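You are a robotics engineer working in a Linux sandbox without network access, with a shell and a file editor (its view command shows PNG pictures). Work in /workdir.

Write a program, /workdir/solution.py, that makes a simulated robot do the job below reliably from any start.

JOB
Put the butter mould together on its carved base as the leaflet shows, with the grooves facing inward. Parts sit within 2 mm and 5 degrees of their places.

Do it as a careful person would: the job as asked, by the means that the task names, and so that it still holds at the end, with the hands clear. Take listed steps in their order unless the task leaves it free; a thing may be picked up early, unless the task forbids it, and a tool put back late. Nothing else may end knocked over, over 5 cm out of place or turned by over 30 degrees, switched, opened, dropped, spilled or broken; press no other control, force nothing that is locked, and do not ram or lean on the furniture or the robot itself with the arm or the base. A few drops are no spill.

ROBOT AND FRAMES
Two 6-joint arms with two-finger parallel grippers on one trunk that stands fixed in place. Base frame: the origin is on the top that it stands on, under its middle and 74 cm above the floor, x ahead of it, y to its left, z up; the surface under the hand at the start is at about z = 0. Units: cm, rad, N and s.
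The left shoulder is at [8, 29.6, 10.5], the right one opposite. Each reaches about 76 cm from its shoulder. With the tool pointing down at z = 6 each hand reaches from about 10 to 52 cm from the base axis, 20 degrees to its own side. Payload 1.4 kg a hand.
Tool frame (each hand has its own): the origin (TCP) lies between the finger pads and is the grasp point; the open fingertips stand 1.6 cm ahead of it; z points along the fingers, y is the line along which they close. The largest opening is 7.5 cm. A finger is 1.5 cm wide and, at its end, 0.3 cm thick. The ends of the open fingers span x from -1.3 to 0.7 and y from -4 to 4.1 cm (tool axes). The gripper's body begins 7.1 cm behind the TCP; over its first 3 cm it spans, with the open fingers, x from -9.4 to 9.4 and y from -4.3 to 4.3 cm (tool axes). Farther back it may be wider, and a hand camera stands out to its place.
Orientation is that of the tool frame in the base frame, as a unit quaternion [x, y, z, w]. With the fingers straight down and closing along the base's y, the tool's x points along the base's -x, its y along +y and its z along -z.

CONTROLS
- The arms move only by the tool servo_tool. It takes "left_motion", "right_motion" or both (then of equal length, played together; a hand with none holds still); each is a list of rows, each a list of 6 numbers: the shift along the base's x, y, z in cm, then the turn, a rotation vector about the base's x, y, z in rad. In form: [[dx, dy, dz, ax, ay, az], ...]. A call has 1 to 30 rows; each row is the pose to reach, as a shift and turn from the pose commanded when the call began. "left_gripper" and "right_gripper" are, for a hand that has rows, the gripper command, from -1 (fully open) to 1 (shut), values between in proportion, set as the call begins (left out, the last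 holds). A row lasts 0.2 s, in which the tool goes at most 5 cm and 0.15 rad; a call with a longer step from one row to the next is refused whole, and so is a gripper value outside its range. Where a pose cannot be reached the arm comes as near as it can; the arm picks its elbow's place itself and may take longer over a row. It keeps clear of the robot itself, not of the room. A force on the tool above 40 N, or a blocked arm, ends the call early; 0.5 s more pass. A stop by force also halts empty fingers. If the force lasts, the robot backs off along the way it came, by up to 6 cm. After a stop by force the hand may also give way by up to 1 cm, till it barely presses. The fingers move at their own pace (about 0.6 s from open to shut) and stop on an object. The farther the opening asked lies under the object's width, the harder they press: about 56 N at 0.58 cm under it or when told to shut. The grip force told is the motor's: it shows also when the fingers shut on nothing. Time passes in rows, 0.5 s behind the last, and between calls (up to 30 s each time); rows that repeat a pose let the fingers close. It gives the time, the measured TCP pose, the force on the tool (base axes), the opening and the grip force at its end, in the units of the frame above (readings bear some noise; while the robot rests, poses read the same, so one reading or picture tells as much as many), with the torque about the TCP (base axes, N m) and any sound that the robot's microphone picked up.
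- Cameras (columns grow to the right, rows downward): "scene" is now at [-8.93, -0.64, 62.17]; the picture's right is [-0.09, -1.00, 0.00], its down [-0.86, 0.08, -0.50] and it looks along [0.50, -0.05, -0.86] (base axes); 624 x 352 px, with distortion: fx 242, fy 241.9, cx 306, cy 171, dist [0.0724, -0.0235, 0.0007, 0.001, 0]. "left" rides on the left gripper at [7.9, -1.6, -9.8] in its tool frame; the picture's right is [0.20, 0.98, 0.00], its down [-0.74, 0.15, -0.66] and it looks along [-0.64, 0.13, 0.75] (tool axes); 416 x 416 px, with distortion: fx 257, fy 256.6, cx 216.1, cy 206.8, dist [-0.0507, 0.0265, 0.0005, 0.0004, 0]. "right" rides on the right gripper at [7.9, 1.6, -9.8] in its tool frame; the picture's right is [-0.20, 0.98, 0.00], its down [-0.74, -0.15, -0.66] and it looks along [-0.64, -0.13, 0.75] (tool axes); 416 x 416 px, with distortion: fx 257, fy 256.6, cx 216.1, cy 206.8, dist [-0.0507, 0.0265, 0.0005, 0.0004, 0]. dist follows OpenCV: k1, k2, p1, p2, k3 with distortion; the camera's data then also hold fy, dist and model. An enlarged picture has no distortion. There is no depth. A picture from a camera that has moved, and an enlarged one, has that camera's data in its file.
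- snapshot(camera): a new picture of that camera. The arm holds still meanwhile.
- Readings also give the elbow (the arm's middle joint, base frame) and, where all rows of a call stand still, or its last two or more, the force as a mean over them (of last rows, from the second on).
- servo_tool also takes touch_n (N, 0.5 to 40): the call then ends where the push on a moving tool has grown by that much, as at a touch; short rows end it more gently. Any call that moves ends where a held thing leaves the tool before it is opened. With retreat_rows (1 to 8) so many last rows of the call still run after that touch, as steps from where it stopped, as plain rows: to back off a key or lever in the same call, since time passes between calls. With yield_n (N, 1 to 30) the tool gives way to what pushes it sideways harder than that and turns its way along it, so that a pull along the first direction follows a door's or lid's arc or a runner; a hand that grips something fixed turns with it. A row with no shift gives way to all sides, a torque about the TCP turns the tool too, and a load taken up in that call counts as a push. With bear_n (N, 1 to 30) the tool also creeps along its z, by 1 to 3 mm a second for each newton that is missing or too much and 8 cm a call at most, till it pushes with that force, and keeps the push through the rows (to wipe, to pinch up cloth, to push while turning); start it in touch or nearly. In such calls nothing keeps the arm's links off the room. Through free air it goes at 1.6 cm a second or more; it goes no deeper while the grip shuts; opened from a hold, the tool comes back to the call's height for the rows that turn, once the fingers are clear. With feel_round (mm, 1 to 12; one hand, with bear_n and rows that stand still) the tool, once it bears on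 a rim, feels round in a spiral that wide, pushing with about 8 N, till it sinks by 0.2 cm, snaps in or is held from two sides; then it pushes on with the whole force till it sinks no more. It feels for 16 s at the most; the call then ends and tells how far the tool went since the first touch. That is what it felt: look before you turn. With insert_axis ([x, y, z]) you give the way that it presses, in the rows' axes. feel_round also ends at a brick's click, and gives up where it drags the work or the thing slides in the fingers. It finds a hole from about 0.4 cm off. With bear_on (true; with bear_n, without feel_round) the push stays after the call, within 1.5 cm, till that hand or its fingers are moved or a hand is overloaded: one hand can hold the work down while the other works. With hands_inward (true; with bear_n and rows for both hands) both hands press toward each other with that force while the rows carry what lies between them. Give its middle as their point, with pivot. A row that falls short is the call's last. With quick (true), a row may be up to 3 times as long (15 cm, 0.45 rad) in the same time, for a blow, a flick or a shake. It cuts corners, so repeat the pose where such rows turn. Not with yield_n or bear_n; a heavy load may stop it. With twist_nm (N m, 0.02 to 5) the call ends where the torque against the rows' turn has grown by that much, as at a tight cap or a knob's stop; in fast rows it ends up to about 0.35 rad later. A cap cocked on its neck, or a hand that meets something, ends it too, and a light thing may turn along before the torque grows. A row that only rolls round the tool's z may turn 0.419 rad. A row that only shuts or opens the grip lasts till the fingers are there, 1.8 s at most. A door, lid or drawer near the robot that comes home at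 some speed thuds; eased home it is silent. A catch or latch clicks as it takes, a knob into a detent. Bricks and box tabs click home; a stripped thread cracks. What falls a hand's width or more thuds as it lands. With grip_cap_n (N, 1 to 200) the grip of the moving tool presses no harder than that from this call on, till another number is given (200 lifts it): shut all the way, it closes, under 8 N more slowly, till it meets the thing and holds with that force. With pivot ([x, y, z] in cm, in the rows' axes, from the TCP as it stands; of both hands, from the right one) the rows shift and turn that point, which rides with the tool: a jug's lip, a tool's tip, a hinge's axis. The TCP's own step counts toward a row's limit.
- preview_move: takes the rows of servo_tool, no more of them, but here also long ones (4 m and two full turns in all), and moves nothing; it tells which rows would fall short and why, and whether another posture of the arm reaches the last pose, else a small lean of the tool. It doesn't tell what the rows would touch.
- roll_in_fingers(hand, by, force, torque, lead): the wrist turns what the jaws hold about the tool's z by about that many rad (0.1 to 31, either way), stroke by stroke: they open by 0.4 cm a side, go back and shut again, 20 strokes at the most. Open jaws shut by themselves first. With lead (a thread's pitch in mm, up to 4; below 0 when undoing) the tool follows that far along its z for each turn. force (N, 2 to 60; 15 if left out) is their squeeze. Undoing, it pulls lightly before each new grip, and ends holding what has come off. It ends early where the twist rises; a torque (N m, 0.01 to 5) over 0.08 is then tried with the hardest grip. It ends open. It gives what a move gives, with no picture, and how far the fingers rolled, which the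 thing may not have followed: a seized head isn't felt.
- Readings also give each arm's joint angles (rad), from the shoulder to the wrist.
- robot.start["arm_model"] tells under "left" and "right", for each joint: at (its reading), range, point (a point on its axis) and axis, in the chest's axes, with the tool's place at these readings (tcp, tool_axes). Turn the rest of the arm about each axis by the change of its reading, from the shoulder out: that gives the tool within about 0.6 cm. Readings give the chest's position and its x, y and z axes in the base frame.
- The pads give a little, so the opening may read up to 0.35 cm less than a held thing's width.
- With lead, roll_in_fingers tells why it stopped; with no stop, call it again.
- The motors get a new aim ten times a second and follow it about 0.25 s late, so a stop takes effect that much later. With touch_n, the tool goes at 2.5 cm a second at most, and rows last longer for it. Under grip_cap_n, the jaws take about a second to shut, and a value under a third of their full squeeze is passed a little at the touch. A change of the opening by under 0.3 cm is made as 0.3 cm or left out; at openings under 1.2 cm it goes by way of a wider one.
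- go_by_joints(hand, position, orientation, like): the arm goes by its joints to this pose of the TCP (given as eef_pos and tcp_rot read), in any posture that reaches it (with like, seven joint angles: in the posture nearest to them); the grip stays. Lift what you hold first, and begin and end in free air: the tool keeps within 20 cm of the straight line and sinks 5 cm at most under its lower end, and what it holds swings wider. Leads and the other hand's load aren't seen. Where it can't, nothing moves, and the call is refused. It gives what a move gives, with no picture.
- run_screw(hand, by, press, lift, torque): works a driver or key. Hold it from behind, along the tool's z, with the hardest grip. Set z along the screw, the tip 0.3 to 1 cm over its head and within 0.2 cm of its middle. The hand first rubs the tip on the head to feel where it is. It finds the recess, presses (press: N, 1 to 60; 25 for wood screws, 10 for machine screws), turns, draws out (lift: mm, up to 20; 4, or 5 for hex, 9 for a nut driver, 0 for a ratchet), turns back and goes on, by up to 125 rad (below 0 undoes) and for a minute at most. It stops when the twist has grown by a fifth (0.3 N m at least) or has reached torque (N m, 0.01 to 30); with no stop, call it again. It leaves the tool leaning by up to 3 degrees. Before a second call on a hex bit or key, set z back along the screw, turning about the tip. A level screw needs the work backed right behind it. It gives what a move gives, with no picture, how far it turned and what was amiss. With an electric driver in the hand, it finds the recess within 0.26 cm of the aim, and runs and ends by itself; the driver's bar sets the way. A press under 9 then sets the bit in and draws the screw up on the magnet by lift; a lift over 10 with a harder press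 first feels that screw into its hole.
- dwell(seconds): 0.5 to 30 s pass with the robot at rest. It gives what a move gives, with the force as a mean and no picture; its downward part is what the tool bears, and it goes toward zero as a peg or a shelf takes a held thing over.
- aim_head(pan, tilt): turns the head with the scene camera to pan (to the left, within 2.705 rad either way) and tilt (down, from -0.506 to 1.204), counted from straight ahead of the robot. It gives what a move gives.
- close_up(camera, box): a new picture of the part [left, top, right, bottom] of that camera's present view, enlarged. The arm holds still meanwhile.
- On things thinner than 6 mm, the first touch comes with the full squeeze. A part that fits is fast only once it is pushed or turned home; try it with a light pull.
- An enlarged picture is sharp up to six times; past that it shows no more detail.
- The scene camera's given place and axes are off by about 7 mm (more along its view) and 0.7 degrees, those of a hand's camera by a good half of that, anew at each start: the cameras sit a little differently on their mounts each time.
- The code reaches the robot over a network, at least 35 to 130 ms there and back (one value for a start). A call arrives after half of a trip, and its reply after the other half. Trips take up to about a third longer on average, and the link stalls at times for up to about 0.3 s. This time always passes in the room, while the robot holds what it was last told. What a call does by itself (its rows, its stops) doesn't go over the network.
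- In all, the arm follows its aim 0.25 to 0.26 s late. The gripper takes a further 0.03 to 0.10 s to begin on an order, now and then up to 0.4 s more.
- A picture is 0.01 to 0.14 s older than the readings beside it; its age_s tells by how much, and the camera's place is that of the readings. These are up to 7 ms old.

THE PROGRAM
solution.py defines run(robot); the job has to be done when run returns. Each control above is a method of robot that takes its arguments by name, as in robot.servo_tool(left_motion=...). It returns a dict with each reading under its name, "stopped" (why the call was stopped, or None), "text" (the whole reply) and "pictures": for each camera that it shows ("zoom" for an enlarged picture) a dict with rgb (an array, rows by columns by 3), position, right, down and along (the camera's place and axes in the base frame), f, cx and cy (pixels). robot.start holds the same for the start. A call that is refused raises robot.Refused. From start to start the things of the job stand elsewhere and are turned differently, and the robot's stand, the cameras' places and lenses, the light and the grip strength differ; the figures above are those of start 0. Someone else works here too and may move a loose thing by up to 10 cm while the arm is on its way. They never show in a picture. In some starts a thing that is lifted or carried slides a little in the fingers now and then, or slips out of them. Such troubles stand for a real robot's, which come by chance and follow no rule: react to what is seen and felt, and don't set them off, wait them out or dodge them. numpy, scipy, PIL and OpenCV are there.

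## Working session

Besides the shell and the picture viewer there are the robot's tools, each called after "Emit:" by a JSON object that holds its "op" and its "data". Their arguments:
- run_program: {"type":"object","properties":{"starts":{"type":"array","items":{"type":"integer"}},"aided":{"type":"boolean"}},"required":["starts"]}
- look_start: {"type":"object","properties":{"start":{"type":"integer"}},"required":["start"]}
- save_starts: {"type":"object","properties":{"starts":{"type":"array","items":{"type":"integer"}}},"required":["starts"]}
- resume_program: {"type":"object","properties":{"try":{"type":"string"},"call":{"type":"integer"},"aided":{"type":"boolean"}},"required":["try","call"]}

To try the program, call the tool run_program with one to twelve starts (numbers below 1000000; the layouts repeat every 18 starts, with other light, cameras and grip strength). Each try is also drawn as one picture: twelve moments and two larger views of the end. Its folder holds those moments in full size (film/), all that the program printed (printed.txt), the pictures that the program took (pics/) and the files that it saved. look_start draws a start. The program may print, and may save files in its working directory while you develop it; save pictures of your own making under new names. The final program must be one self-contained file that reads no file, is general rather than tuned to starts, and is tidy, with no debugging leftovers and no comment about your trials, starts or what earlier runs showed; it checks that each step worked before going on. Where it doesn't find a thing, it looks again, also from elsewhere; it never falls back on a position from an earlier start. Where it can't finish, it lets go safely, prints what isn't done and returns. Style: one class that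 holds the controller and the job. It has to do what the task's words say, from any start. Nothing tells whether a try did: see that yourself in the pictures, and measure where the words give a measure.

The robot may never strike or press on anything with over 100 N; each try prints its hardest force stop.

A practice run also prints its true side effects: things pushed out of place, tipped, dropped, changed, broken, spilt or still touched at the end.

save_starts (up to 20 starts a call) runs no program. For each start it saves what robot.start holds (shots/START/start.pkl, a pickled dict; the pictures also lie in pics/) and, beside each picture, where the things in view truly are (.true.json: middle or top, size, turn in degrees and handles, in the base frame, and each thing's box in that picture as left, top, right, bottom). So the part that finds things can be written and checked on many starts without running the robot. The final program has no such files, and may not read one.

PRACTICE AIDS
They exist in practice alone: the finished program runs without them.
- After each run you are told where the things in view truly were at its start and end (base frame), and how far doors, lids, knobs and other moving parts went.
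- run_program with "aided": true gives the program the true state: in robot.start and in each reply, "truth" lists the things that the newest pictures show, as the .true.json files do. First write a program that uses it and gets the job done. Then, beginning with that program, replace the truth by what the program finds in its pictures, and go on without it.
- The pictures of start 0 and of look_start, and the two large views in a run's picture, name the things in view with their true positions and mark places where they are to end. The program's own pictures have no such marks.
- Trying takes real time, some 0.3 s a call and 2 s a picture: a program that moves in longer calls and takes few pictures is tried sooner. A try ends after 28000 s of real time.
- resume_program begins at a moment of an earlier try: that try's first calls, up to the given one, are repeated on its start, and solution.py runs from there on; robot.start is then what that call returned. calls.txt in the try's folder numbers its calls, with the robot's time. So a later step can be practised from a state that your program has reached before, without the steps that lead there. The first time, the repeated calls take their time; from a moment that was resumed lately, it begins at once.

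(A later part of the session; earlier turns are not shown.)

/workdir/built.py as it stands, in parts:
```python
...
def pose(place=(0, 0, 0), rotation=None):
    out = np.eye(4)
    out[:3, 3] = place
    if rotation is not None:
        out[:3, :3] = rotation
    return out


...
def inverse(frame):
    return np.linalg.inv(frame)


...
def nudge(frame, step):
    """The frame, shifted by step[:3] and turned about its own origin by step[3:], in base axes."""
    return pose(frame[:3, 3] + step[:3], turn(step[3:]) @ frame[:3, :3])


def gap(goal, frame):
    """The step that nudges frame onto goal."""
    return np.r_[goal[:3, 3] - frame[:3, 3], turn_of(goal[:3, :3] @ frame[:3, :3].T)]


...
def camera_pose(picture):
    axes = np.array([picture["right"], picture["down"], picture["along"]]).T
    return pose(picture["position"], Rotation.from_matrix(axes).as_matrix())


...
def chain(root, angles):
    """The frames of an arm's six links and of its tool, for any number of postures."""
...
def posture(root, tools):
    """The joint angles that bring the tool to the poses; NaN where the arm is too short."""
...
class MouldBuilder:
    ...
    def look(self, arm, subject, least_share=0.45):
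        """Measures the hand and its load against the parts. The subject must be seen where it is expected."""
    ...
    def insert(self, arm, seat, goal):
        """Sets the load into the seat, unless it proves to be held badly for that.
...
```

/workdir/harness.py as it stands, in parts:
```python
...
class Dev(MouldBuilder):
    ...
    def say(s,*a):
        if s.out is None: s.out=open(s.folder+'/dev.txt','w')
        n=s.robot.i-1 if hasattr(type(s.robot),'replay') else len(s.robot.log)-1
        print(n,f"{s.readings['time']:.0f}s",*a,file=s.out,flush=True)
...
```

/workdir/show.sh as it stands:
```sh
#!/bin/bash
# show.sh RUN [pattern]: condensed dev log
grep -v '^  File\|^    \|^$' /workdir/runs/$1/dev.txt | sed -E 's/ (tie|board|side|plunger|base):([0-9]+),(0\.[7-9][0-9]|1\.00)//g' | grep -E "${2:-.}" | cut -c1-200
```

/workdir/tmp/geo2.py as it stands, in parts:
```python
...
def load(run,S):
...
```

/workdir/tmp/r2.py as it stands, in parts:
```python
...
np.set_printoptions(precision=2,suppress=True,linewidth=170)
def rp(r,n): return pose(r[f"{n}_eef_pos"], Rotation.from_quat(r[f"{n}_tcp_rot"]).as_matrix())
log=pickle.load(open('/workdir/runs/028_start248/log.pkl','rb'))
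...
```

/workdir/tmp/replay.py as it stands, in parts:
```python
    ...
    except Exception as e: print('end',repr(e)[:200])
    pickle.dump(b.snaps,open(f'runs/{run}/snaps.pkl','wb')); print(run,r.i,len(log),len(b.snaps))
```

Emit:
{"op": "run_program", "data": {"starts": [255,256,257,258,259,260]}}

```text
start 255: the program ran to its end; ended at 581 s after 398 calls; force stops 0; side effects: none; picture: runs/032_start255/film.png
truly, at the start (base frame, cm): carved mould base middle [36.5, -16.7, 1.1], turned -141.0 degrees; grooved mould side middle [17.8, -9.7, 3.1], turned -30.0 degrees; mould end board middle [46.2, -36.6, 2.7], turned -75.0 degrees; brass tie middle [74.4, -30.3, 1.3], turned -99.0 degrees; grooved mould side middle [24.0, 1.0, 3.1], turned -26.0 degrees; mould end board middle [56.3, -30.2, 2.7], turned -45.0 degrees; brass tie middle [64.4, -35.8, 1.3], turned -140.0 degrees; butter plunger middle [28.3, 12.6, 4.2], turned 46.0 degrees; coarse salt crock middle [21.2, 45.3, 6.0], turned -30.0 degrees; butter mould leaflet middle [57.4, 1.1, 13.3], turned -51.0 degrees
truly, at the end (base frame, cm): carved mould base middle [36.5, -16.7, 1.1], turned -141.0 degrees; grooved mould side middle [34.1, -13.9, 4.5], turned -141.0 degrees; mould end board middle [41.0, -13.0, 4.9], turned -140.0 degrees; brass tie middle [42.2, -12.0, 7.1], turned 40.0 degrees; grooved mould side middle [38.8, -19.6, 4.5], turned 40.0 degrees; mould end board middle [32.0, -20.4, 4.9], turned -141.0 degrees; brass tie middle [30.7, -21.5, 7.1], turned -140.0 degrees; butter plunger middle [36.5, -16.7, 6.4], turned 40.0 degrees; coarse salt crock middle [21.2, 45.3, 6.0], turned -30.0 degrees
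274 the right hand does not see the parts where they were
283 the right hand does not see the parts where they were
The butter mould is put together.
calls 399 real 647 cpu 60 seated 7

start 256: the program ran to its end; ended at 495 s after 364 calls; force stops 0; side effects: none; picture: runs/032_start256/film.png
truly, at the start (base frame, cm): carved mould base middle [30.3, -27.0, 1.1], turned 49.0 degrees; grooved mould side middle [15.1, -4.8, 3.1], turned -61.0 degrees; mould end board middle [43.8, -31.7, 2.7], turned -50.0 degrees; brass tie middle [40.7, -13.2, 1.3], turned 177.0 degrees; grooved mould side middle [20.9, 2.8, 3.1], turned -31.0 degrees; mould end board middle [50.1, -40.1, 2.7], turned -37.0 degrees; brass tie middle [65.6, -28.2, 1.3], turned -84.0 degrees; butter plunger middle [42.3, -0.3, 4.2], turned 149.0 degrees; coarse salt crock middle [21.2, 45.3, 6.0], turned -30.0 degrees; butter mould leaflet middle [53.7, 13.2, 13.3], turned -45.0 degrees
truly, at the end (base frame, cm): carved mould base middle [30.3, -27.0, 1.1], turned 49.0 degrees; grooved mould side middle [27.5, -24.5, 4.5], turned -131.0 degrees; mould end board middle [26.5, -31.3, 4.9], turned -131.0 degrees; brass tie middle [35.2, -21.3, 7.1], turned 49.0 degrees; grooved mould side middle [33.1, -29.4, 4.5], turned 49.0 degrees; mould end board middle [34.1, -22.6, 4.9], turned -131.0 degrees; brass tie middle [25.4, -32.6, 7.1], turned -132.0 degrees; butter plunger middle [30.3, -26.8, 6.4], turned 49.0 degrees; coarse salt crock middle [21.2, 45.3, 6.0], turned -30.0 degrees
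The butter mould is put together.
calls 365 real 569 cpu 51 seated 7

start 257: the program ran to its end; ended at 712 s after 534 calls; force stops 0; side effects: none; picture: runs/032_start257/film.png
truly, at the start (base frame, cm): carved mould base middle [42.4, -12.8, 1.1], turned -20.0 degrees; grooved mould side middle [13.2, -16.9, 3.1], turned -70.0 degrees; mould end board middle [51.2, -31.3, 2.7], turned -72.0 degrees; brass tie middle [68.9, -29.4, 1.3], turned 23.0 degrees; grooved mould side middle [25.7, 7.0, 3.1], turned -38.0 degrees; mould end board middle [57.8, -36.3, 2.7], turned -56.0 degrees; brass tie middle [28.8, -21.5, 1.3], turned 35.0 degrees; butter plunger middle [38.9, 21.7, 4.2], turned 83.0 degrees; coarse salt crock middle [21.2, 45.3, 6.0], turned -30.0 degrees; butter mould leaflet middle [62.0, 3.6, 13.3], turned -45.0 degrees
truly, at the end (base frame, cm): carved mould base middle [42.4, -12.8, 1.1], turned -20.0 degrees; grooved mould side middle [43.6, -9.3, 4.5], turned 160.0 degrees; mould end board middle [47.8, -14.8, 4.9], turned -20.0 degrees; brass tie middle [49.3, -15.4, 7.1], turned 161.0 degrees; grooved mould side middle [41.1, -16.3, 4.5], turned -20.0 degrees; mould end board middle [36.8, -10.9, 4.9], turned -20.0 degrees; brass tie middle [35.4, -10.4, 7.1], turned -20.0 degrees; butter plunger middle [42.4, -12.9, 6.4], turned -20.0 degrees; coarse salt crock middle [21.2, 45.3, 6.0], turned -30.0 degrees
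137 the right hand does not see the parts where they were
148 the right hand does not see the parts where they were
The butter mould is put together.
calls 535 real 786 cpu 75 seated 7

start 258: the program ran to its end; ended at 605 s after 426 calls; force stops 0; side effects: none; picture: runs/032_start258/film.png
truly, at the start (base frame, cm): carved mould base middle [25.4, -9.6, 1.1], turned -140.0 degrees; grooved mould side middle [3.7, -14.1, 3.1], turned -36.0 degrees; mould end board middle [35.4, -31.5, 2.7], turned -53.0 degrees; brass tie middle [46.8, -22.2, 1.3], turned 16.0 degrees; grooved mould side middle [10.7, 4.5, 3.1], turned -73.0 degrees; mould end board middle [35.3, -38.9, 2.7], turned -22.0 degrees; brass tie middle [16.2, -24.6, 1.3], turned 110.0 degrees; butter plunger middle [21.6, 23.5, 4.2], turned -43.0 degrees; coarse salt crock middle [10.6, 48.8, 6.0], turned -30.0 degrees; butter mould leaflet middle [51.6, 8.1, 13.3], turned -44.0 degrees
truly, at the end (base frame, cm): carved mould base middle [25.4, -9.6, 1.1], turned -140.0 degrees; grooved mould side middle [27.8, -12.4, 4.5], turned 40.0 degrees; mould end board middle [20.9, -13.3, 4.9], turned 40.0 degrees; brass tie middle [19.6, -14.4, 7.1], turned 41.0 degrees; grooved mould side middle [23.0, -6.8, 4.5], turned -140.0 degrees; mould end board middle [29.9, -5.9, 4.9], turned 40.0 degrees; brass tie middle [31.1, -4.7, 7.1], turned 39.0 degrees; butter plunger middle [25.5, -9.5, 6.4], turned -140.0 degrees; coarse salt crock middle [10.6, 48.8, 6.0], turned -30.0 degrees
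235 no way to take the tie
The butter mould is put together.
calls 427 real 674 cpu 66 seated 7

start 259: the program ran to its end; ended at 680 s after 490 calls; force stops 0; side effects: none; picture: runs/032_start259/film.png
truly, at the start (base frame, cm): carved mould base middle [44.6, 20.7, 1.1], turned -28.0 degrees; grooved mould side middle [51.3, 50.1, 3.1], turned -113.0 degrees; mould end board middle [18.7, 23.8, 2.7], turned -144.0 degrees; brass tie middle [37.3, 3.5, 1.3], turned -164.0 degrees; grooved mould side middle [63.1, 32.1, 3.1], turned -161.0 degrees; mould end board middle [25.8, 2.9, 2.7], turned -113.0 degrees; brass tie middle [31.2, 10.2, 1.3], turned -33.0 degrees; butter plunger middle [30.3, 37.6, 4.2], turned 122.0 degrees; glazed butter bowl middle [23.5, -36.3, 3.6], turned 135.0 degrees; butter mould leaflet middle [60.0, 0.9, 13.3], turned -137.0 degrees
truly, at the end (base frame, cm): carved mould base middle [44.3, 22.7, 1.1], turned -38.0 degrees; grooved mould side middle [46.6, 25.7, 4.5], turned 142.0 degrees; mould end board middle [48.9, 19.1, 4.9], turned 142.0 degrees; brass tie middle [38.5, 27.3, 7.1], turned -38.0 degrees; grooved mould side middle [42.1, 19.9, 4.5], turned -38.0 degrees; mould end board middle [39.7, 26.4, 4.9], turned -38.0 degrees; brass tie middle [50.2, 18.2, 7.1], turned 142.0 degrees; butter plunger middle [44.2, 22.8, 6.4], turned 142.0 degrees; glazed butter bowl middle [23.5, -36.3, 3.6], turned 135.0 degrees
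The butter mould is put together.
calls 491 real 719 cpu 61 seated 7

start 260: the program ran to its end; ended at 558 s after 384 calls; force stops 0; side effects: none; picture: runs/032_start260/film.png
truly, at the start (base frame, cm): carved mould base middle [46.7, -16.8, 1.1], turned 33.0 degrees; grooved mould side middle [18.5, -17.1, 3.1], turned -35.0 degrees; mould end board middle [30.4, -31.6, 2.7], turned -69.0 degrees; brass tie middle [27.8, -15.8, 1.3], turned 9.0 degrees; grooved mould side middle [19.3, -4.8, 3.1], turned -82.0 degrees; mould end board middle [47.8, -40.2, 2.7], turned -41.0 degrees; brass tie middle [54.7, -47.1, 1.3], turned 84.0 degrees; butter plunger middle [27.3, 12.1, 4.2], turned 89.0 degrees; coarse salt crock middle [21.2, 45.3, 6.0], turned -30.0 degrees; butter mould leaflet middle [61.9, 1.6, 13.3], turned -43.0 degrees
truly, at the end (base frame, cm): carved mould base middle [44.4, -20.0, 1.1], turned 43.0 degrees; grooved mould side middle [46.9, -22.7, 4.5], turned 43.0 degrees; mould end board middle [40.2, -23.9, 4.9], turned -137.0 degrees; brass tie middle [49.9, -14.9, 7.1], turned -138.0 degrees; grooved mould side middle [41.9, -17.2, 4.5], turned -137.0 degrees; mould end board middle [48.7, -16.0, 4.9], turned 43.0 degrees; brass tie middle [39.0, -24.9, 7.1], turned 43.0 degrees; butter plunger middle [44.4, -20.0, 6.4], turned 43.0 degrees; coarse salt crock middle [21.2, 45.3, 6.0], turned -30.0 degrees
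The butter mould is put together.
calls 385 real 590 cpu 51 seated 7
```

```bash
cd /workdir && ./show.sh 032_start258 | awk '$1>=222 && $1<=256' | cut -c1-150; ./show.sh 032_start255 | awk '$1>=262 && $1<=296' | cut -c1-150; ./show.sh 032_start257 | awk '$1>=126 && $1<=160' | cut -c1-150; python3 - <<'E'
import cv2,numpy as np
f=['028_start247/look030','028_start247/look031','026_start221/look031','026_start221/look032']
ims=[cv2.resize(cv2.imread(f'/workdir/runs/{x}.jpg')[:620,:832],None,fx=.75,fy=.75,interpolation=cv2.INTER_AREA) for x in f]
cv2.imwrite('/workdir/tmp/a.png',np.vstack([np.hstack(ims[:2]),np.hstack(ims[2:])]))
E
```

```text
223 316s   look43 r sw=0.00 hand[0.1 -0.4 0.2 | 0.01 -0.03 -0.03] st=0.4 load[-0.0 -0.2 0.1 | 0.03 0.05 0.01]
223 316s hover seen [-0.2 0.6 -0.3 | -0.01 0.08 -0.07] F [0.7, 0.4, -0.4] w 1.03
224 322s entered [-1.0 -0.6 0.1 | -0.06 -0.07 -0.07] F [-0.2, -1.1, -1.9] w 1.03
228 327s   look44 r sw=0.00 hand[-0.4 -0.1 0.2 | -0.15 0.00 0.08] st=0.9 load[-0.2 -0.1 0.3 | 0.06 -0.19 -0.06]
228 327s down seen [-2.7 -2.6 3.0 | -0.86 0.48 -0.13] F [-1.2, -0.1, 1.2] w 1.03
231 331s   look45 r sw=0.00 hand[-0.0 0.1 0.2 | 0.00 0.00 0.05] st=0.3 load[-0.1 -0.0 0.4 | 0.02 0.10 -0.01]
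231 331s down seen [-2.1 -2.8 2.6 | -0.99 0.60 -0.48] F [-2.7, -1.0, 3.7] w 1.03
235 334s   look46 r sw=0.00 hand[0.5 0.5 0.0 | 0.21 0.05 -0.09] st=1.0
235 334s seat tie 43 0.88 [-1.5 -0.6 1.6 | -1.23 -0.16 -0.29]
235 334s plan tie none
235 334s TROUBLE no way to take the tie
242 342s survey: base(25.3,-9.9,1.1) board(20.9,-13.7,5.0)S tie(16.1,-25.2,1.3) plunger(21.3,23.3,4.2) side(27.7,-12.8,4.6)S tie(19.4,-14.8,7.2)S boar
242 342s plan tie at [ 16.05 -25.15] n=1 right cost 15.6 slant 15 twist -20 pad [ 0.  -3.8  1.9] -> rest [ 45.5 -23.   -0. ]
245 348s TROUBLE T look in build/advance/take
250 351s seat tie 172 0.95 [-2.6 0.2 0.6 | -0.42 -0.03 -0.27]
250 351s seat tie 172 0.95 [-2.6 0.2 0.6 | -0.42 -0.03 -0.27]
250 351s survey: base(25.3,-9.9,1.1) board(20.9,-13.7,5.0)S tie(16.0,-25.2,1.3) plunger(21.3,23.3,4.2) side(27.7,-12.8,4.7)S tie(19.4,-14.9,7.2) board
250 351s plan tie at [ 19.44 -14.87] n=2 right cost 2.0 slant 0 twist 0 pad [0.  0.  2.4] -> seat [-7.4  0.   5.8]
256 360s   look47 r sw=0.44 hand[5.4 -12.6 0.7 | -3.00 -0.05 0.58] st=1.4
256 360s plan tie at [ 19.45 -14.83] n=2 right cost 1.6 slant 0 twist 0 pad [0.  0.  2.4] -> seat [-7.4  0.   5.8]
263 382s   look44 r sw=0.13 hand[-0.6 0.3 0.0 | 0.05 0.16 -0.07] st=0.4
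266 389s at grip [-0.7 0.8 -1.3 | -0.24 0.09 0.22] F [5.2, 0.2, 0.6] w 3.13
268 391s plan tie at [ 73.39 -30.36] n=1 right cost 9.6 slant 45 twist 0 pad [0.  3.8 1.9] -> rest [ 38.5 -38.   -0. ]
272 398s   look45 r sw=0.15 hand[-0.0 -1.5 -1.2 | -0.60 0.03 -0.21] st=1.0 base:51,0.67 side:11,0.67 load[-1.4 -0.2 -1.5 | -0.00 0.25 -0.03]
272 398s   look46 r sw=0.25 hand[-7.9 4.9 -19.4 | -1.48 2.48 0.03] st=5.7 base:59,0.11 side:16,0.20 load[-1.4 -0.2 -1.5 | -0.00 0.25 -0.03]
274 400s   look47 r sw=0.13 hand[0.1 -0.5 -0.3 | -0.10 0.07 -0.07] st=0.5 base:29,0.31 load[-0.2 -0.0 0.1 | -0.00 -0.04 0.00]
274 400s   look48 r sw=0.23 hand[-0.4 0.8 -1.7 | -0.00 0.05 0.20] st=0.8 base:30,0.23 load[-0.2 -0.0 0.1 | -0.00 -0.04 0.00]
274 400s TROUBLE the right hand does not see the parts where they were
280 405s survey: base(36.4,-16.5,1.1) board(41.0,-12.8,4.9)S side(38.7,-19.3,4.6)S plunger(28.5,12.9,4.2) board(32.0,-20.2,5.1)S tie(30.7,-21.3,7.1)S 
280 405s plan tie at [ 23.13 -42.26] n=1 right cost 10.0 slant 45 twist 1 pad [0.02 3.79 1.7 ] -> rest [ 39.  -37.5  -0. ]
283 410s   look49 r sw=0.48 hand[-3.2 3.1 -14.5 | -2.33 1.60 4.23] st=2.5 base:79,0.44 side:32,0.49 tie:35,0.47 side:27,0.19 load[-0.0 -0.1 -0.2 | -0.
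283 410s   look50 r sw=0.58 hand[-3.2 3.1 -14.5 | -2.33 1.60 4.23] st=2.5 base:79,0.44 side:32,0.49 tie:35,0.47 side:27,0.19 load[-0.0 -0.1 -0.2 | -0.
283 410s TROUBLE the right hand does not see the parts where they were
288 415s survey: base(36.4,-16.5,1.1) board(41.0,-12.8,4.9)S side(38.7,-19.3,4.6)S plunger(28.5,12.9,4.2) board(32.0,-20.2,5.1)S tie(30.7,-21.3,7.1)S 
288 415s plan tie at [ 24.21 -42.33] n=1 right cost 10.4 slant 45 twist -0 pad [0.02 3.79 1.7 ] -> rest [ 38.5 -37.   -0. ]
291 419s   look51 r sw=0.48 hand[-0.0 -0.0 -0.0 | -0.00 -0.00 -0.01] st=0.0  load[0.1 -0.1 -0.1 | -0.01 -0.03 -0.00]
293 421s   look52 r sw=0.49 hand[-0.9 0.9 -1.0 | -0.40 0.98 0.31] st=0.4 load[0.1 -0.1 0.2 | 0.01 -0.02 -0.01]
296 425s put down [4.1 -1.5 -2.1 | -0.29 -0.98 0.55] F [-1.3, 0.3, 3.8] w 1.04
127 177s   look27 r sw=0.12 hand[2.9 -0.1 7.8 | -0.22 -1.24 0.11] st=2.7
130 184s at grip [-0.1 0.7 1.0 | -0.01 0.11 0.06] F [8.1, -2.0, 2.0] w 2.75
132 186s plan board at [ 57.67 -36.61] n=1 right cost 1.3 slant 30 twist 0 pad [0.  0.  4.4] -> seat [-5.8  0.   2.2]
137 191s   look28 r sw=0.14 hand[-21.3 -5.0 -20.0 | -2.68 5.34 0.09] st=8.8 tie:63,0.66 load[-8.2 -0.3 -3.5 | 0.24 -2.49 -0.29]
137 191s   look29 r sw=0.24 hand[-21.7 -4.0 -28.4 | -1.76 6.23 -0.37] st=9.4 board:104,0.52 load[-5.9 -0.4 0.1 | 0.34 -1.43 -0.05]
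137 191s TROUBLE the right hand does not see the parts where they were
144 196s survey: base(42.1,-13.2,1.1) board(20.5,-41.7,27.6)T12 board(51.0,-31.7,2.7) side(40.9,-16.7,4.5)S plunger(38.9,21.5,4.2) tie(68.5,-29.9,1.3)
144 196s plan board at [ 20.95 -42.07] n=2 right cost 1.3 slant 30 twist 3 pad [0.  0.  4.4] -> seat [5.8 0.  2.2]
148 201s   look30 r sw=0.50 hand[-31.6 -17.1 -38.0 | -7.52 9.97 3.27] st=4.7 base:244,0.52 board:102,0.35 side:101,0.44 side:158,0.40 load[-6.4 -0.3 -
148 201s   look31 r sw=0.60 hand[-31.6 -17.1 -38.0 | -7.52 9.97 3.27] st=4.7 base:244,0.52 board:102,0.35 side:101,0.44 side:158,0.40 load[-6.4 -0.3 -
148 201s TROUBLE the right hand does not see the parts where they were
155 206s survey: base(42.1,-13.2,1.1) board(21.6,-40.7,26.1) board(51.1,-31.7,2.7) side(40.9,-16.7,4.5)S plunger(38.9,21.5,4.2) tie(68.5,-29.9,1.3) ti
155 206s plan board at [ 21.85 -40.87] n=2 right cost 7.6 slant 30 twist -0 pad [0.  0.  4.4] -> rest [24.  -0.5 -0. ]
158 211s   look32 r sw=0.49 hand[-11.3 20.6 8.1 | 5.21 -3.29 -2.21] st=2.8 base:46,0.68 board:49,0.35 load[-1.2 0.1 0.5 | 0.03 -0.34 0.09]
158 211s   look33 r sw=-1.00 hand[-11.2 20.6 8.0 | 5.21 -3.29 -2.23] st=2.8 base:45,0.69 load[0.0 0.0 -0.1 | 0.01 -0.07 -0.02]
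160 214s   look34 r sw=0.13 hand[-2.0 -3.8 -2.8 | -0.01 0.03 0.17] st=1.7 load[0.6 0.2 -1.8 | -0.01 -1.09 0.09]
```

View /workdir/tmp/a.png

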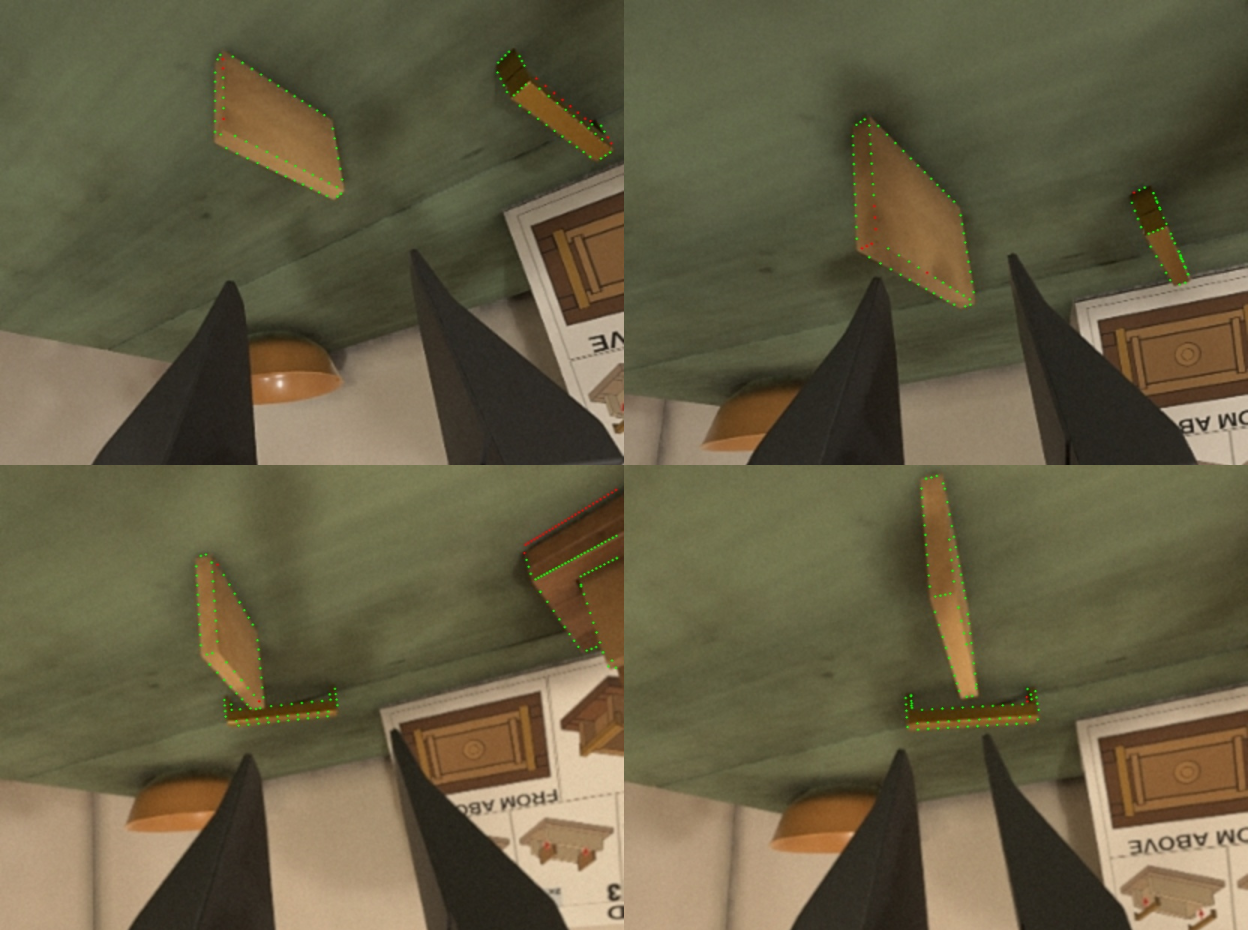

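```bash
cd /workdir && cat > tmp/r4.py <<'E'
import sys; sys.path.insert(0,'/workdir')
import pickle,glob,re
from built import *
np.set_printoptions(precision=2,suppress=True,linewidth=170)
def rp(r,n): return pose(r[f"{n}_eef_pos"], Rotation.from_quat(r[f"{n}_tcp_rot"]).as_matrix())
out=[]
for d in sorted(glob.glob('/workdir/runs/02[68]_start*')+glob.glob('/workdir/runs/03[12]_start*')):
    S=pickle.load(open(d+'/snaps.pkl','rb')); L=open(d+'/dev.txt').read().splitlines()
    looks={}
    for l in L:
        m=re.search(r'look(\d+) (\w) sw=(\S+) hand\[(.*?)\] st=(\S+)',l)
        if m: looks[int(m.group(1))]=(int(l.split()[0]),np.array([float(x) for x in m.group(4).replace('|','').split()]),float(m.group(5)))
    for k in S:
        if k not in looks: continue
        n,parts,arms,head,room,arm,subject,a,r=pickle.loads(S[k])
        ang=posture(arm.home,rp(r,arm.name)); f=chain(arm.root,ang+arm.bias); g=looks[k][1]
        true=nudge(f[6],np.r_[g[:3]/10,np.radians(g[3:])]); e=gap(true,rp(r,arm.name)); side=chain(arm.home,ang)[0][:3,1]
        out.append(dict(run=d[-12:],k=k,arm=arm.name,ang=ang,pitch=np.degrees(e[3:]@side),dz=e[2],jump=g[3:]@side,jz=g[2],st=looks[k][2],load=arm.load is not None,first=arm.doubt[0,0]>1.4))
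pickle.dump(out,open('/workdir/tmp/r4.pkl','wb'))
for run,a,b in (('028_start247',26,38),('026_start221',29,38),('032_start257',22,36)):
    for o in out:
        if o['run']==run and a<=o['k']<=b: print(run[-3:],o['k'],o['ang'],'tilt %.0f'%np.degrees(o['ang'][1:4].sum()),'pitch %.1f dz %.2f jump %.1f st %.1f'%(o['pitch'],o['dz'],o['jump'],o['st']),o['load'])
E
python3 tmp/r4.py; cat > tmp/r5.py <<'E'
import pickle,numpy as np,cv2
out=[o for o in pickle.load(open('/workdir/tmp/r4.pkl','rb')) if not o['first']]
A=np.array([o['ang'] for o in out]); J=np.array([o['jump'] for o in out]); Zj=np.array([o['jz'] for o in out])
print(len(out))
for name,x,edges in (('J2',A[:,1],np.arange(-1,1.6,.25)),('J3',A[:,2],np.arange(-1.25,1.3,.25)),('J4',A[:,3],np.arange(0,1.7,.2)),('tilt',np.degrees(A[:,1:4].sum(1)),np.arange(20,140,10))):
    print(name,' '.join(f"{a:.2f}:{m.sum()},{np.sqrt((J[m]**2).mean()):.2f},{(np.abs(J[m])>1.5).sum()}" for a,b in zip(edges,edges[1:]) for m in [(x>=a)&(x<b)] if m.any()))
E
python3 tmp/r5.py
```

```text
247 26 [ 0.16  0.43 -0.33  1.51  0.26 -1.46] tilt 92 pitch -3.5 dz 0.25 jump -0.0 st 0.6 True
247 27 [ 0.16  0.43 -0.3   1.48  0.27 -1.47] tilt 92 pitch -3.5 dz 0.27 jump -0.0 st 0.4 True
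247 28 [ 0.16  0.42 -0.06  1.25  0.27 -1.47] tilt 92 pitch -3.6 dz 0.29 jump -0.0 st 0.5 True
247 29 [ 0.15  0.42 -0.18  1.38  0.26 -1.47] tilt 93 pitch -3.5 dz 0.26 jump 0.0 st 0.5 False
247 30 [-0.14  0.92 -1.09  1.43  0.25 -0.44] tilt 73 pitch -5.5 dz 1.72 jump -2.0 st 3.2 False
247 31 [-0.18  0.95 -0.91  1.27  0.41 -0.8 ] tilt 75 pitch -3.1 dz 0.27 jump 2.5 st 5.7 False
247 33 [-0.27  0.89 -0.9   1.39  0.39  1.84] tilt 79 pitch -2.6 dz 0.36 jump -2.6 st 1.8 False
247 34 [-0.16  0.78 -0.62  0.99  0.28 -0.44] tilt 66 pitch -2.3 dz 0.42 jump 0.3 st 0.8 False
247 35 [-0.04 -0.16  0.24  1.42  0.58 -1.71] tilt 86 pitch -3.6 dz 0.40 jump -1.5 st 2.7 True
247 36 [ 0.02 -0.02  0.25  1.43  0.56 -1.62] tilt 95 pitch -3.7 dz 0.17 jump -0.1 st 0.9 True
247 37 [ 0.02 -0.02  0.27  1.42  0.56 -1.62] tilt 96 pitch -3.8 dz 0.17 jump -0.1 st 0.6 True
247 38 [ 0.02 -0.    0.48  1.18  0.56 -1.62] tilt 95 pitch -3.8 dz 0.13 jump 0.0 st 0.7 True
221 29 [ 0.5   0.36  0.01  1.09  0.22 -0.74] tilt 84 pitch -5.1 dz 0.24 jump -0.0 st 0.9 True
221 30 [ 0.5   0.35 -0.1   1.22  0.22 -0.75] tilt 84 pitch -5.1 dz 0.20 jump -0.1 st 0.7 False
221 31 [-0.24  0.48 -0.28  1.    0.5  -0.77] tilt 69 pitch -4.2 dz 0.63 jump 0.5 st 1.0 False
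221 32 [-0.2   0.94 -0.94  1.3   0.4  -0.77] tilt 74 pitch -7.7 dz 2.51 jump -3.2 st 5.4 False
221 34 [-0.16  0.67 -0.66  1.28  0.27 -0.73] tilt 74 pitch -3.7 dz 0.80 jump -3.7 st 3.2 False
221 35 [-0.21  0.77 -0.59  0.97  0.49 -0.74] tilt 67 pitch -3.5 dz 0.78 jump -0.1 st 1.8 False
221 36 [ 0.22  0.43 -0.43  1.44  0.54 -0.94] tilt 83 pitch -4.2 dz 0.26 jump -0.9 st 1.8 True
221 37 [ 0.22  0.53 -0.4   1.15  0.58 -0.93] tilt 73 pitch -4.0 dz 0.54 jump 0.1 st 1.6 True
221 38 [ 0.22  0.55 -0.4   1.14  0.58 -0.94] tilt 74 pitch -4.1 dz 0.54 jump -0.1 st 1.1 True
257 22 [-0.99  0.97 -0.89  0.94  0.36 -0.49] tilt 58 pitch -0.4 dz -0.35 jump -0.0 st 0.6 True
257 23 [-1.    0.96 -1.03  1.06  0.37 -0.5 ] tilt 57 pitch -0.6 dz -0.19 jump -0.1 st 0.9 False
257 24 [-0.04  0.63 -0.6   1.38  0.11 -0.37] tilt 81 pitch -4.7 dz 0.36 jump -0.1 st 0.6 False
257 25 [-0.04  0.76 -0.65  1.3   0.12 -0.38] tilt 81 pitch -4.6 dz 0.29 jump 0.1 st 0.9 False
257 26 [-0.2   0.56 -0.44  1.17  0.4  -0.77] tilt 74 pitch -4.3 dz 0.66 jump -0.3 st 0.8 False
257 27 [-0.2   0.91 -0.89  1.25  0.4  -0.77] tilt 73 pitch -5.6 dz 1.48 jump -1.3 st 2.7 False
257 28 [ 0.21  0.19 -0.08  1.38  0.45 -0.98] tilt 85 pitch 0.3 dz -1.32 jump 5.8 st 8.8 True
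257 30 [ 0.45  0.09  0.    1.09  0.35 -0.69] tilt 68 pitch 12.3 dz -3.80 jump 12.3 st 4.7 True
257 32 [ 1.17  0.2  -0.14  1.43 -0.53  1.58] tilt 85 pitch -6.1 dz 0.81 jump -6.1 st 2.8 True
257 34 [ 1.15  0.31  0.14  1.2  -0.54  1.52] tilt 95 pitch -6.1 dz 0.22 jump 0.0 st 1.7 True
257 35 [ 1.15  0.32  0.1   1.23 -0.51  1.51] tilt 95 pitch -6.4 dz 0.20 jump -0.3 st 1.0 False
257 36 [ 0.98  0.32 -0.13  1.43 -0.23  1.33] tilt 93 pitch -5.6 dz 0.10 jump 0.1 st 0.9 False
1273
J2 -1.00:3,0.21,0 -0.75:24,0.46,0 -0.50:56,0.31,1 -0.25:221,0.30,2 0.00:246,0.43,1 0.25:387,0.22,1 0.50:261,0.27,2 0.75:72,0.60,3 1.00:3,0.18,0
J3 -1.25:6,0.84,1 -1.00:38,0.73,2 -0.75:121,0.34,2 -0.50:236,0.28,1 -0.25:285,0.40,1 0.00:267,0.26,1 0.25:199,0.25,1 0.50:95,0.24,1 0.75:17,0.34,0 1.00:9,0.22,0
J4 0.00:4,0.12,0 0.20:7,0.14,0 0.40:15,0.32,0 0.60:23,0.22,0 0.80:89,0.16,0 1.00:360,0.14,0 1.20:563,0.39,6 1.40:211,0.45,4
tilt 20.00:1,0.03,0 40.00:14,0.19,0 50.00:48,0.24,0 60.00:78,0.29,0 70.00:231,0.40,5 80.00:708,0.33,3 90.00:171,0.27,1 100.00:19,0.58,1 110.00:3,0.07,0
```

```bash
cd /workdir && cat > tmp/r6.py <<'E'
import sys; sys.path.insert(0,'/workdir')
import pickle
from built import *
np.set_printoptions(precision=2,suppress=True,linewidth=170)
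def rp(r,n): return pose(r[f"{n}_eef_pos"], Rotation.from_quat(r[f"{n}_tcp_rot"]).as_matrix())
for run,a,b in (('028_start247',121,127),('026_start221',127,130),('032_start257',124,132)):
    log=pickle.load(open(f'/workdir/runs/{run}/log.pkl','rb')); s=log[0][2]; mount=inverse(rp(s,'right'))@camera_pose(s['pictures']['right'])
    for i in range(a,b+1):
        n,kw,r=log[i]
        if n=='servo_tool' and 'right_motion' in kw: print(run[-3:],i,r['time'],len(kw['right_motion']),np.array(kw['right_motion'][-1]),r['right_eef_pos'],r['right_force'],r['right_moment'],r['stopped'],[k[:30] for k in r if 'sound' in k or 'reach' in k])
        elif n=='snapshot' and 'right' in r['pictures']: print('     snap',r.get('time'),(camera_pose(r['pictures']['right'])@inverse(mount))[:3,3],r['pictures']['right'].get('age_s'))
E
python3 tmp/r6.py
```

```text
247 121 188.4 1 [0. 0. 0. 0. 0. 0.] [41.99, -24.34, 12.74] [1.7, -0.5, -0.5] [0.01, 0.02, 0.03] None []
247 122 191.5 12 [ 13.79 -10.52  -0.79   0.17   0.01  -1.28] [55.43, -34.75, 12.23] [-6.9, 0.8, -3.1] [-0.09, -0.04, 0.05] None []
     snap None [ 55.83 -34.75  12.82] 0.091
247 125 193.4 1 [0. 0. 0. 0. 0. 0.] [55.71, -34.79, 11.94] [4.6, 0.2, 0.7] [0.02, 0.04, 0.01] None []
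247 126 195.4 7 [ 1.39 -0.82 -5.34  0.04 -0.07  0.34] [57.14, -35.57, 7.07] [-2.8, 0.9, -0.6] [-0.01, 0.0, -0.03] None []
     snap None [ 57.27 -35.48   7.09] 0.1
     snap None [ 51.09 -35.3   11.87] 0.083
221 128 180.1 1 [0. 0. 0. 0. 0. 0.] [50.99, -35.42, 11.84] [-0.8, 0.7, 0.2] [-0.03, 0.03, 0.0] None []
221 129 181.9 6 [ 6.14 -1.52 -3.71 -0.08  0.1  -0.  ] [56.93, -36.83, 8.31] [-0.6, 0.6, 0.8] [-0.02, 0.03, -0.01] None []
     snap None [ 57.12 -36.78   8.46] 0.092
     snap None [ 50.67 -35.43  12.19] 0.023
257 125 175.3 1 [0. 0. 0. 0. 0. 0.] [50.75, -35.58, 12.11] [-0.7, -0.2, -0.3] [-0.04, 0.07, -0.02] None []
257 126 177.1 6 [ 6.18 -1.16 -4.27  0.    0.   -0.  ] [57.16, -36.74, 8.26] [-1.5, 0.0, 0.1] [-0.02, -0.02, -0.01] None []
     snap None [ 57.3  -36.79   8.59] 0.015
257 128 178.7 4 [-0.21  0.17 -1.7   0.    0.02 -0.  ] [57.01, -36.47, 6.33] [-9.6, 1.5, -2.6] [0.02, -0.09, 0.05] None []
257 129 180.1 4 [ 0.43  0.38 -2.43 -0.    0.    0.  ] [57.42, -36.01, 4.13] [1.4, -1.2, 1.0] [0.03, 0.0, -0.01] None []
257 130 184.1 17 [ 0. -0.  0. -0.  0. -0.] [57.46, -35.88, 3.8] [8.1, -2.0, 2.0] [0.02, 0.07, -0.01] None []
257 131 185.1 1 [0. 0. 0. 0. 0. 0.] [57.52, -35.98, 3.77] [1.8, -0.3, 0.5] [-0.01, -0.02, 0.06] None []
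257 132 186.5 4 [ 0.15 -0.06  2.09 -0.   -0.   -0.  ] [57.58, -35.96, 5.52] [-7.8, 1.4, -2.8] [-0.05, -0.07, 0.04] None []
```

```bash
cd /workdir && wc -l src/*.py && cat src/p_look.py
```

```text
    84 src/a_math.py
    60 src/b_shapes.py
   347 src/c_vision.py
   112 src/d_arm.py
    76 src/e_room.py
   148 src/f_parts.py
    47 src/g_hand.py
    91 src/h_grips.py
   203 src/m_core.py
   180 src/n_survey.py
   168 src/o_plan.py
   189 src/p_look.py
   295 src/q_job.py
  2000 total

    # ------------------------------------------------------------ the hand cameras

    def hand_view(self, arm):
        picture = self.robot.snapshot(camera=arm.name)["pictures"][arm.name]
        if arm.mount_fit < 0.7 and arm.load is None:
            self.calibrate(arm, picture)
        arm.tint = table_tint(picture["rgb"], arm.tint)
        hand = Record(pose=self.tool(arm))
        fingers = Record(pose=hand.pose, shape=hand_shape(self.width(arm)))
        return veil(make_view(picture, hand, arm.mount, arm.tint), [fingers], only=True)

    def scene_close(self, things):
        points = np.concatenate([carry(thing.pose, corners(thing.shape.bounds + [-Z, 3 * Z])) for thing in things])
        spots = project(self.head.wide, points)[0]
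        return self.zoom(self.zoom_box(np.r_[spots.min(0), spots.max(0)], 5))

    def sensitivity(self, arm):
        """How the tool moves with the arm's root and with each joint's bias."""
        frames = self.frames(arm)
        place = frames[6, :3, 3]
        joints = [np.r_[np.cross(frame[:3, axis], place - frame[:3, 3]), frame[:3, axis]]
                  for frame, axis in zip(frames, AXES)]
        return np.c_[lever(place - arm.root[:3, 3]), np.transpose(joints)]

    def correct(self, arm, tool, covariance):
        """Shares the gap between the arm's model and the tool as seen among the root and the joints."""
        slope = self.sensitivity(arm)
        expected = slope @ arm.doubt @ slope.T
        gain = arm.doubt @ slope.T @ np.linalg.inv(expected)
        for _ in range(3):
            step = gain @ gap(tool, self.tool(arm))
            arm.root, arm.bias = nudge(arm.root, step[:6]), arm.bias + step[6:]
        arm.doubt = arm.doubt - gain @ (expected - covariance) @ gain.T

    def part_link(self, part, hand=None):
        if part.in_hand is not None:
            spin = 0.05 if part.kind == "plunger" else 0.008
            pads = carry(inverse(part.in_hand), PAD)
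            return link(part, hand, part.in_hand, (0.25, 0.05, 0.25, 0.008, 0.04, spin), pads)
        if part.on_base:
            return link(part, self.base(), part.rest, (0.08, 0.08, 0.05, 0.015, 0.015, 0.015))
        return table_link(part, 0.15 if part.kind == "base" else 0.3, 0.01 if part.kind == "base" else 0.03)

    def accept(self, hand=None):
        """Takes the fitted poses as what is expected from now on."""
        for part in self.parts:
            if part.in_hand is not None:
                part.in_hand = part.in_hand if hand is None else inverse(hand.pose) @ part.pose
            elif part.on_base:
                part.rest = inverse(self.base().pose) @ part.pose
            else:
                part.rest = on_table(part.kind, levelled(part.pose, part.rest), middle_of(part))

    def fit_hand(self, views, bond, reaches):
        links = [bond] + [self.part_link(part, bond.child) for part in self.parts]
        return fit(views, self.parts, links + [self.head_link()] * (len(views) - 1), reaches)

    def lock_on(self, arm, views, subject):
        """Fits the hand to the parts that stand in its view; first from where it should be, then from farther off.

        A side's long edges fit anywhere along it, so a loose one is also tried farther on and farther back.
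        """
        hand, slope = views[0].carrier, self.sensitivity(arm)
        spread = slope @ arm.doubt @ slope.T
        blur = np.sqrt(np.trace(spread[:3, :3]) / 15 ** 2 + np.trace(spread[3:, 3:]))
        bodies, held = self.parts + [hand, self.head], [arm.load] * (arm.load is not None)
        sides = [subject] * (subject.kind == "side" and not subject.on_base and not held)
        bond = link(hand, None, hand.pose, spread)
        outcomes = [Record(merit=-np.inf, result=None, poses=[body.pose for body in bodies])]

        def restore(outcome):
            for body, frame in zip(bodies, outcome.poses):
                body.pose = frame
            return outcome.result

        def attempt(reaches):
            result = self.fit_hand(views, bond, reaches)
            seen, share = support(result, self.standing(), views[:1])
            self.note(arm, result, sweep)
            if bond.strain >= 5 or share <= 0.5 and seen >= 30:
                return False
            merit = seen * (share - 0.4) + sum(10 * groove_shades(views[0], side, self.parts).max() for side in sides)
            outcomes.append(Record(merit=merit, result=result, poses=[body.pose for body in bodies]))
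            return share > 0.72 or seen < 15

        for sweep in (0, 2 * blur + 0.05, 2 * blur + 0.15)[int(blur > 0.035):]:
            restore(outcomes[0])
            if sweep:
                turn_to_match(views[0], self.standing(), held, sweep)
                for part in held:
                    part.pose = hand.pose @ part.in_hand
            if attempt((14, 9, 5, 3, 2) if sweep else (7, 4, 2.5, 2)):
                break
        best = max(outcomes, key=lambda outcome: outcome.merit)
        for side, slide in itertools.product(sides, (1.3, -1.3)):
            restore(best)
            hand.pose = pose(side.pose[:3, 0] * slide) @ hand.pose
            attempt((9, 5, 3, 2))
        return restore(max(outcomes, key=lambda outcome: outcome.merit))

    def refind_load(self, arm, views, result):
        """Seeks a load that has slid or swung in the fingers."""
        part, hand = arm.load, views[0].carrier
        trials = [hand.pose @ pose((x, 0, z)) @ swing(PAD, Y * angle) @ part.in_hand
                  for x, z in ((0, 0), (0, 0.8), (0.8, 0.3), (-0.8, 0.3)) for angle in (0, 0.25, -0.25, 0.5, -0.5)]
        refind(views, self.parts, part, trials, (0.4, 0.4, 0.4, 0.1, 0.1, 0.1), carry(inverse(part.in_hand), PAD))
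        part.in_hand = inverse(hand.pose) @ part.pose
        return self.fit_hand(views, result.links[0], (4, 2.5, 2))

    def check_roll(self, tie, view):
        """A tie's bar looks alike from all sides. Its legs, seen along the bar, tell whether it has rolled over."""
        fitted, errors = tie.pose, []
        rolls = [swing(TIE_BAR, Y * angle * DEG) for angle in (0, 90, 180, 270)]
        for roll in rolls:
            refind([view], self.parts, tie, [fitted @ roll], np.repeat([0.4, 0.03], 3), TIE_BAR)
            errors.append(mismatch(view, tie, self.parts))
        tie.pose = fitted
        if min(errors) < min(errors[0] - 0.7, 3):
            rolled = on_table("tie", (tie.rest @ rolls[np.argmin(errors)])[:3, :3], (0, 0))
            bar, pixel = carry(rolled, TIE_BAR), project(self.head.wide, carry(tie.rest, TIE_BAR))[0]
            tie.pose = tie.rest = pose(ground_point(self.head.wide, pixel, bar[2]) - bar) @ rolled
            raise RuntimeError("a tie has rolled over")

    def check_grooves(self, views):
        """While the grooves are empty: corrects the sides that show them on the other face, and gives those sides."""
        empty = not any(board.on_base for board in self.named("board"))
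        wrong = [side for side in self.named("side")
                 if empty and sum(groove_shades(view, side, self.parts) @ (1, -1) for view in views) < -1.5]
        for side in wrong:
            side.pose, side.rest, side.seat = side.pose @ HALF_TURN, side.rest @ HALF_TURN, None
            side.in_hand = None if side.in_hand is None else side.in_hand @ HALF_TURN
        return wrong

    def look(self, arm, subject, least_share=0.45):
        """Measures the hand and its load against the parts. The subject must be seen where it is expected."""
        moved = min(norm(self.angles(arm) - arm.looked_from), 1.0)
        arm.doubt = arm.doubt + np.diag(np.repeat([0.03 + 0.1 * moved, 0.0005, 0.002 + 0.005 * moved], [3, 3, 6]) ** 2)
        arm.looked_from = self.angles(arm)
        views = [self.hand_view(arm)]
        if subject.on_base or arm.load and subject is self.base():
            views.append(self.scene_close([self.base(), arm.load or subject]))
        result = self.lock_on(arm, views, subject)
        if subject.kind == "tie" and not subject.on_base and arm.load is None:
            self.check_roll(subject, views[0])
        if result and arm.load and (doubted(result, arm.load, 0.4) or doubted(result, arm.load, 0.6, views[1:])):
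            result = self.refind_load(arm, views, result)
            self.note(arm, result, -1)
        if result is None or doubted(result, subject, least_share):
            arm.lost = True
            raise RuntimeError(f"the {arm.name} hand does not see the parts where they were")
        self.correct(arm, views[0].carrier.pose, result.covariance[:6, :6])
        self.accept(views[0].carrier)
        if self.check_grooves(views):
            raise RuntimeError("a side has its grooves on the other face")
        if arm.load is not None and doubted(result, arm.load, 0.4):
            raise RuntimeError(f"cannot tell how the {arm.load.kind} sits in the fingers")
        return views

    def note(self, *_):
        pass

    def measure_seat(self, part, views):
        """Fits a part that stands on the base, beginning at its seat. Gives its support."""
        middle = part.shape.bounds.mean(0)
        place = self.base().pose @ nearest(part.kind, part.seat, part.rest)
        axis = X if part.kind == "side" else Y
        trials = [lifted(place @ swing(middle, axis * angle), rise) for rise in (0, 0.4) for angle in (0, 0.35, -0.35)]
        spread = (0.2, 0.2, 0.2, 0.025, 0.025, 0.08)
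        for tried in (trials[:1], trials):
            seen, share = refind(views, self.parts, part, tried, spread, middle, (5, 3, 2, 2))
            part.rest = inverse(self.base().pose) @ part.pose
            self.trace_seat(part, seen, share)
            if share > CLEAN_FIT[part.kind] and misfit(part.kind, part.rest, part.seat) < 1:
                break
        return seen, share

    def check_seat(self, part, views):
        """A part keeps its seat only if the pictures show it there. Tells whether they show that clearly."""
        seen, share = self.measure_seat(part, views)
        if seen > 15 and share < 0.55:
            self.forget(part)
            raise RuntimeError(f"the {part.kind} is not in its place")
        if seen > 15 and misfit(part.kind, part.rest, part.seat) > 1:
            part.seat = None
        return part.seat is not None and share > CLEAN_FIT[part.kind]

    def trace_seat(self, *_):
        pass
```

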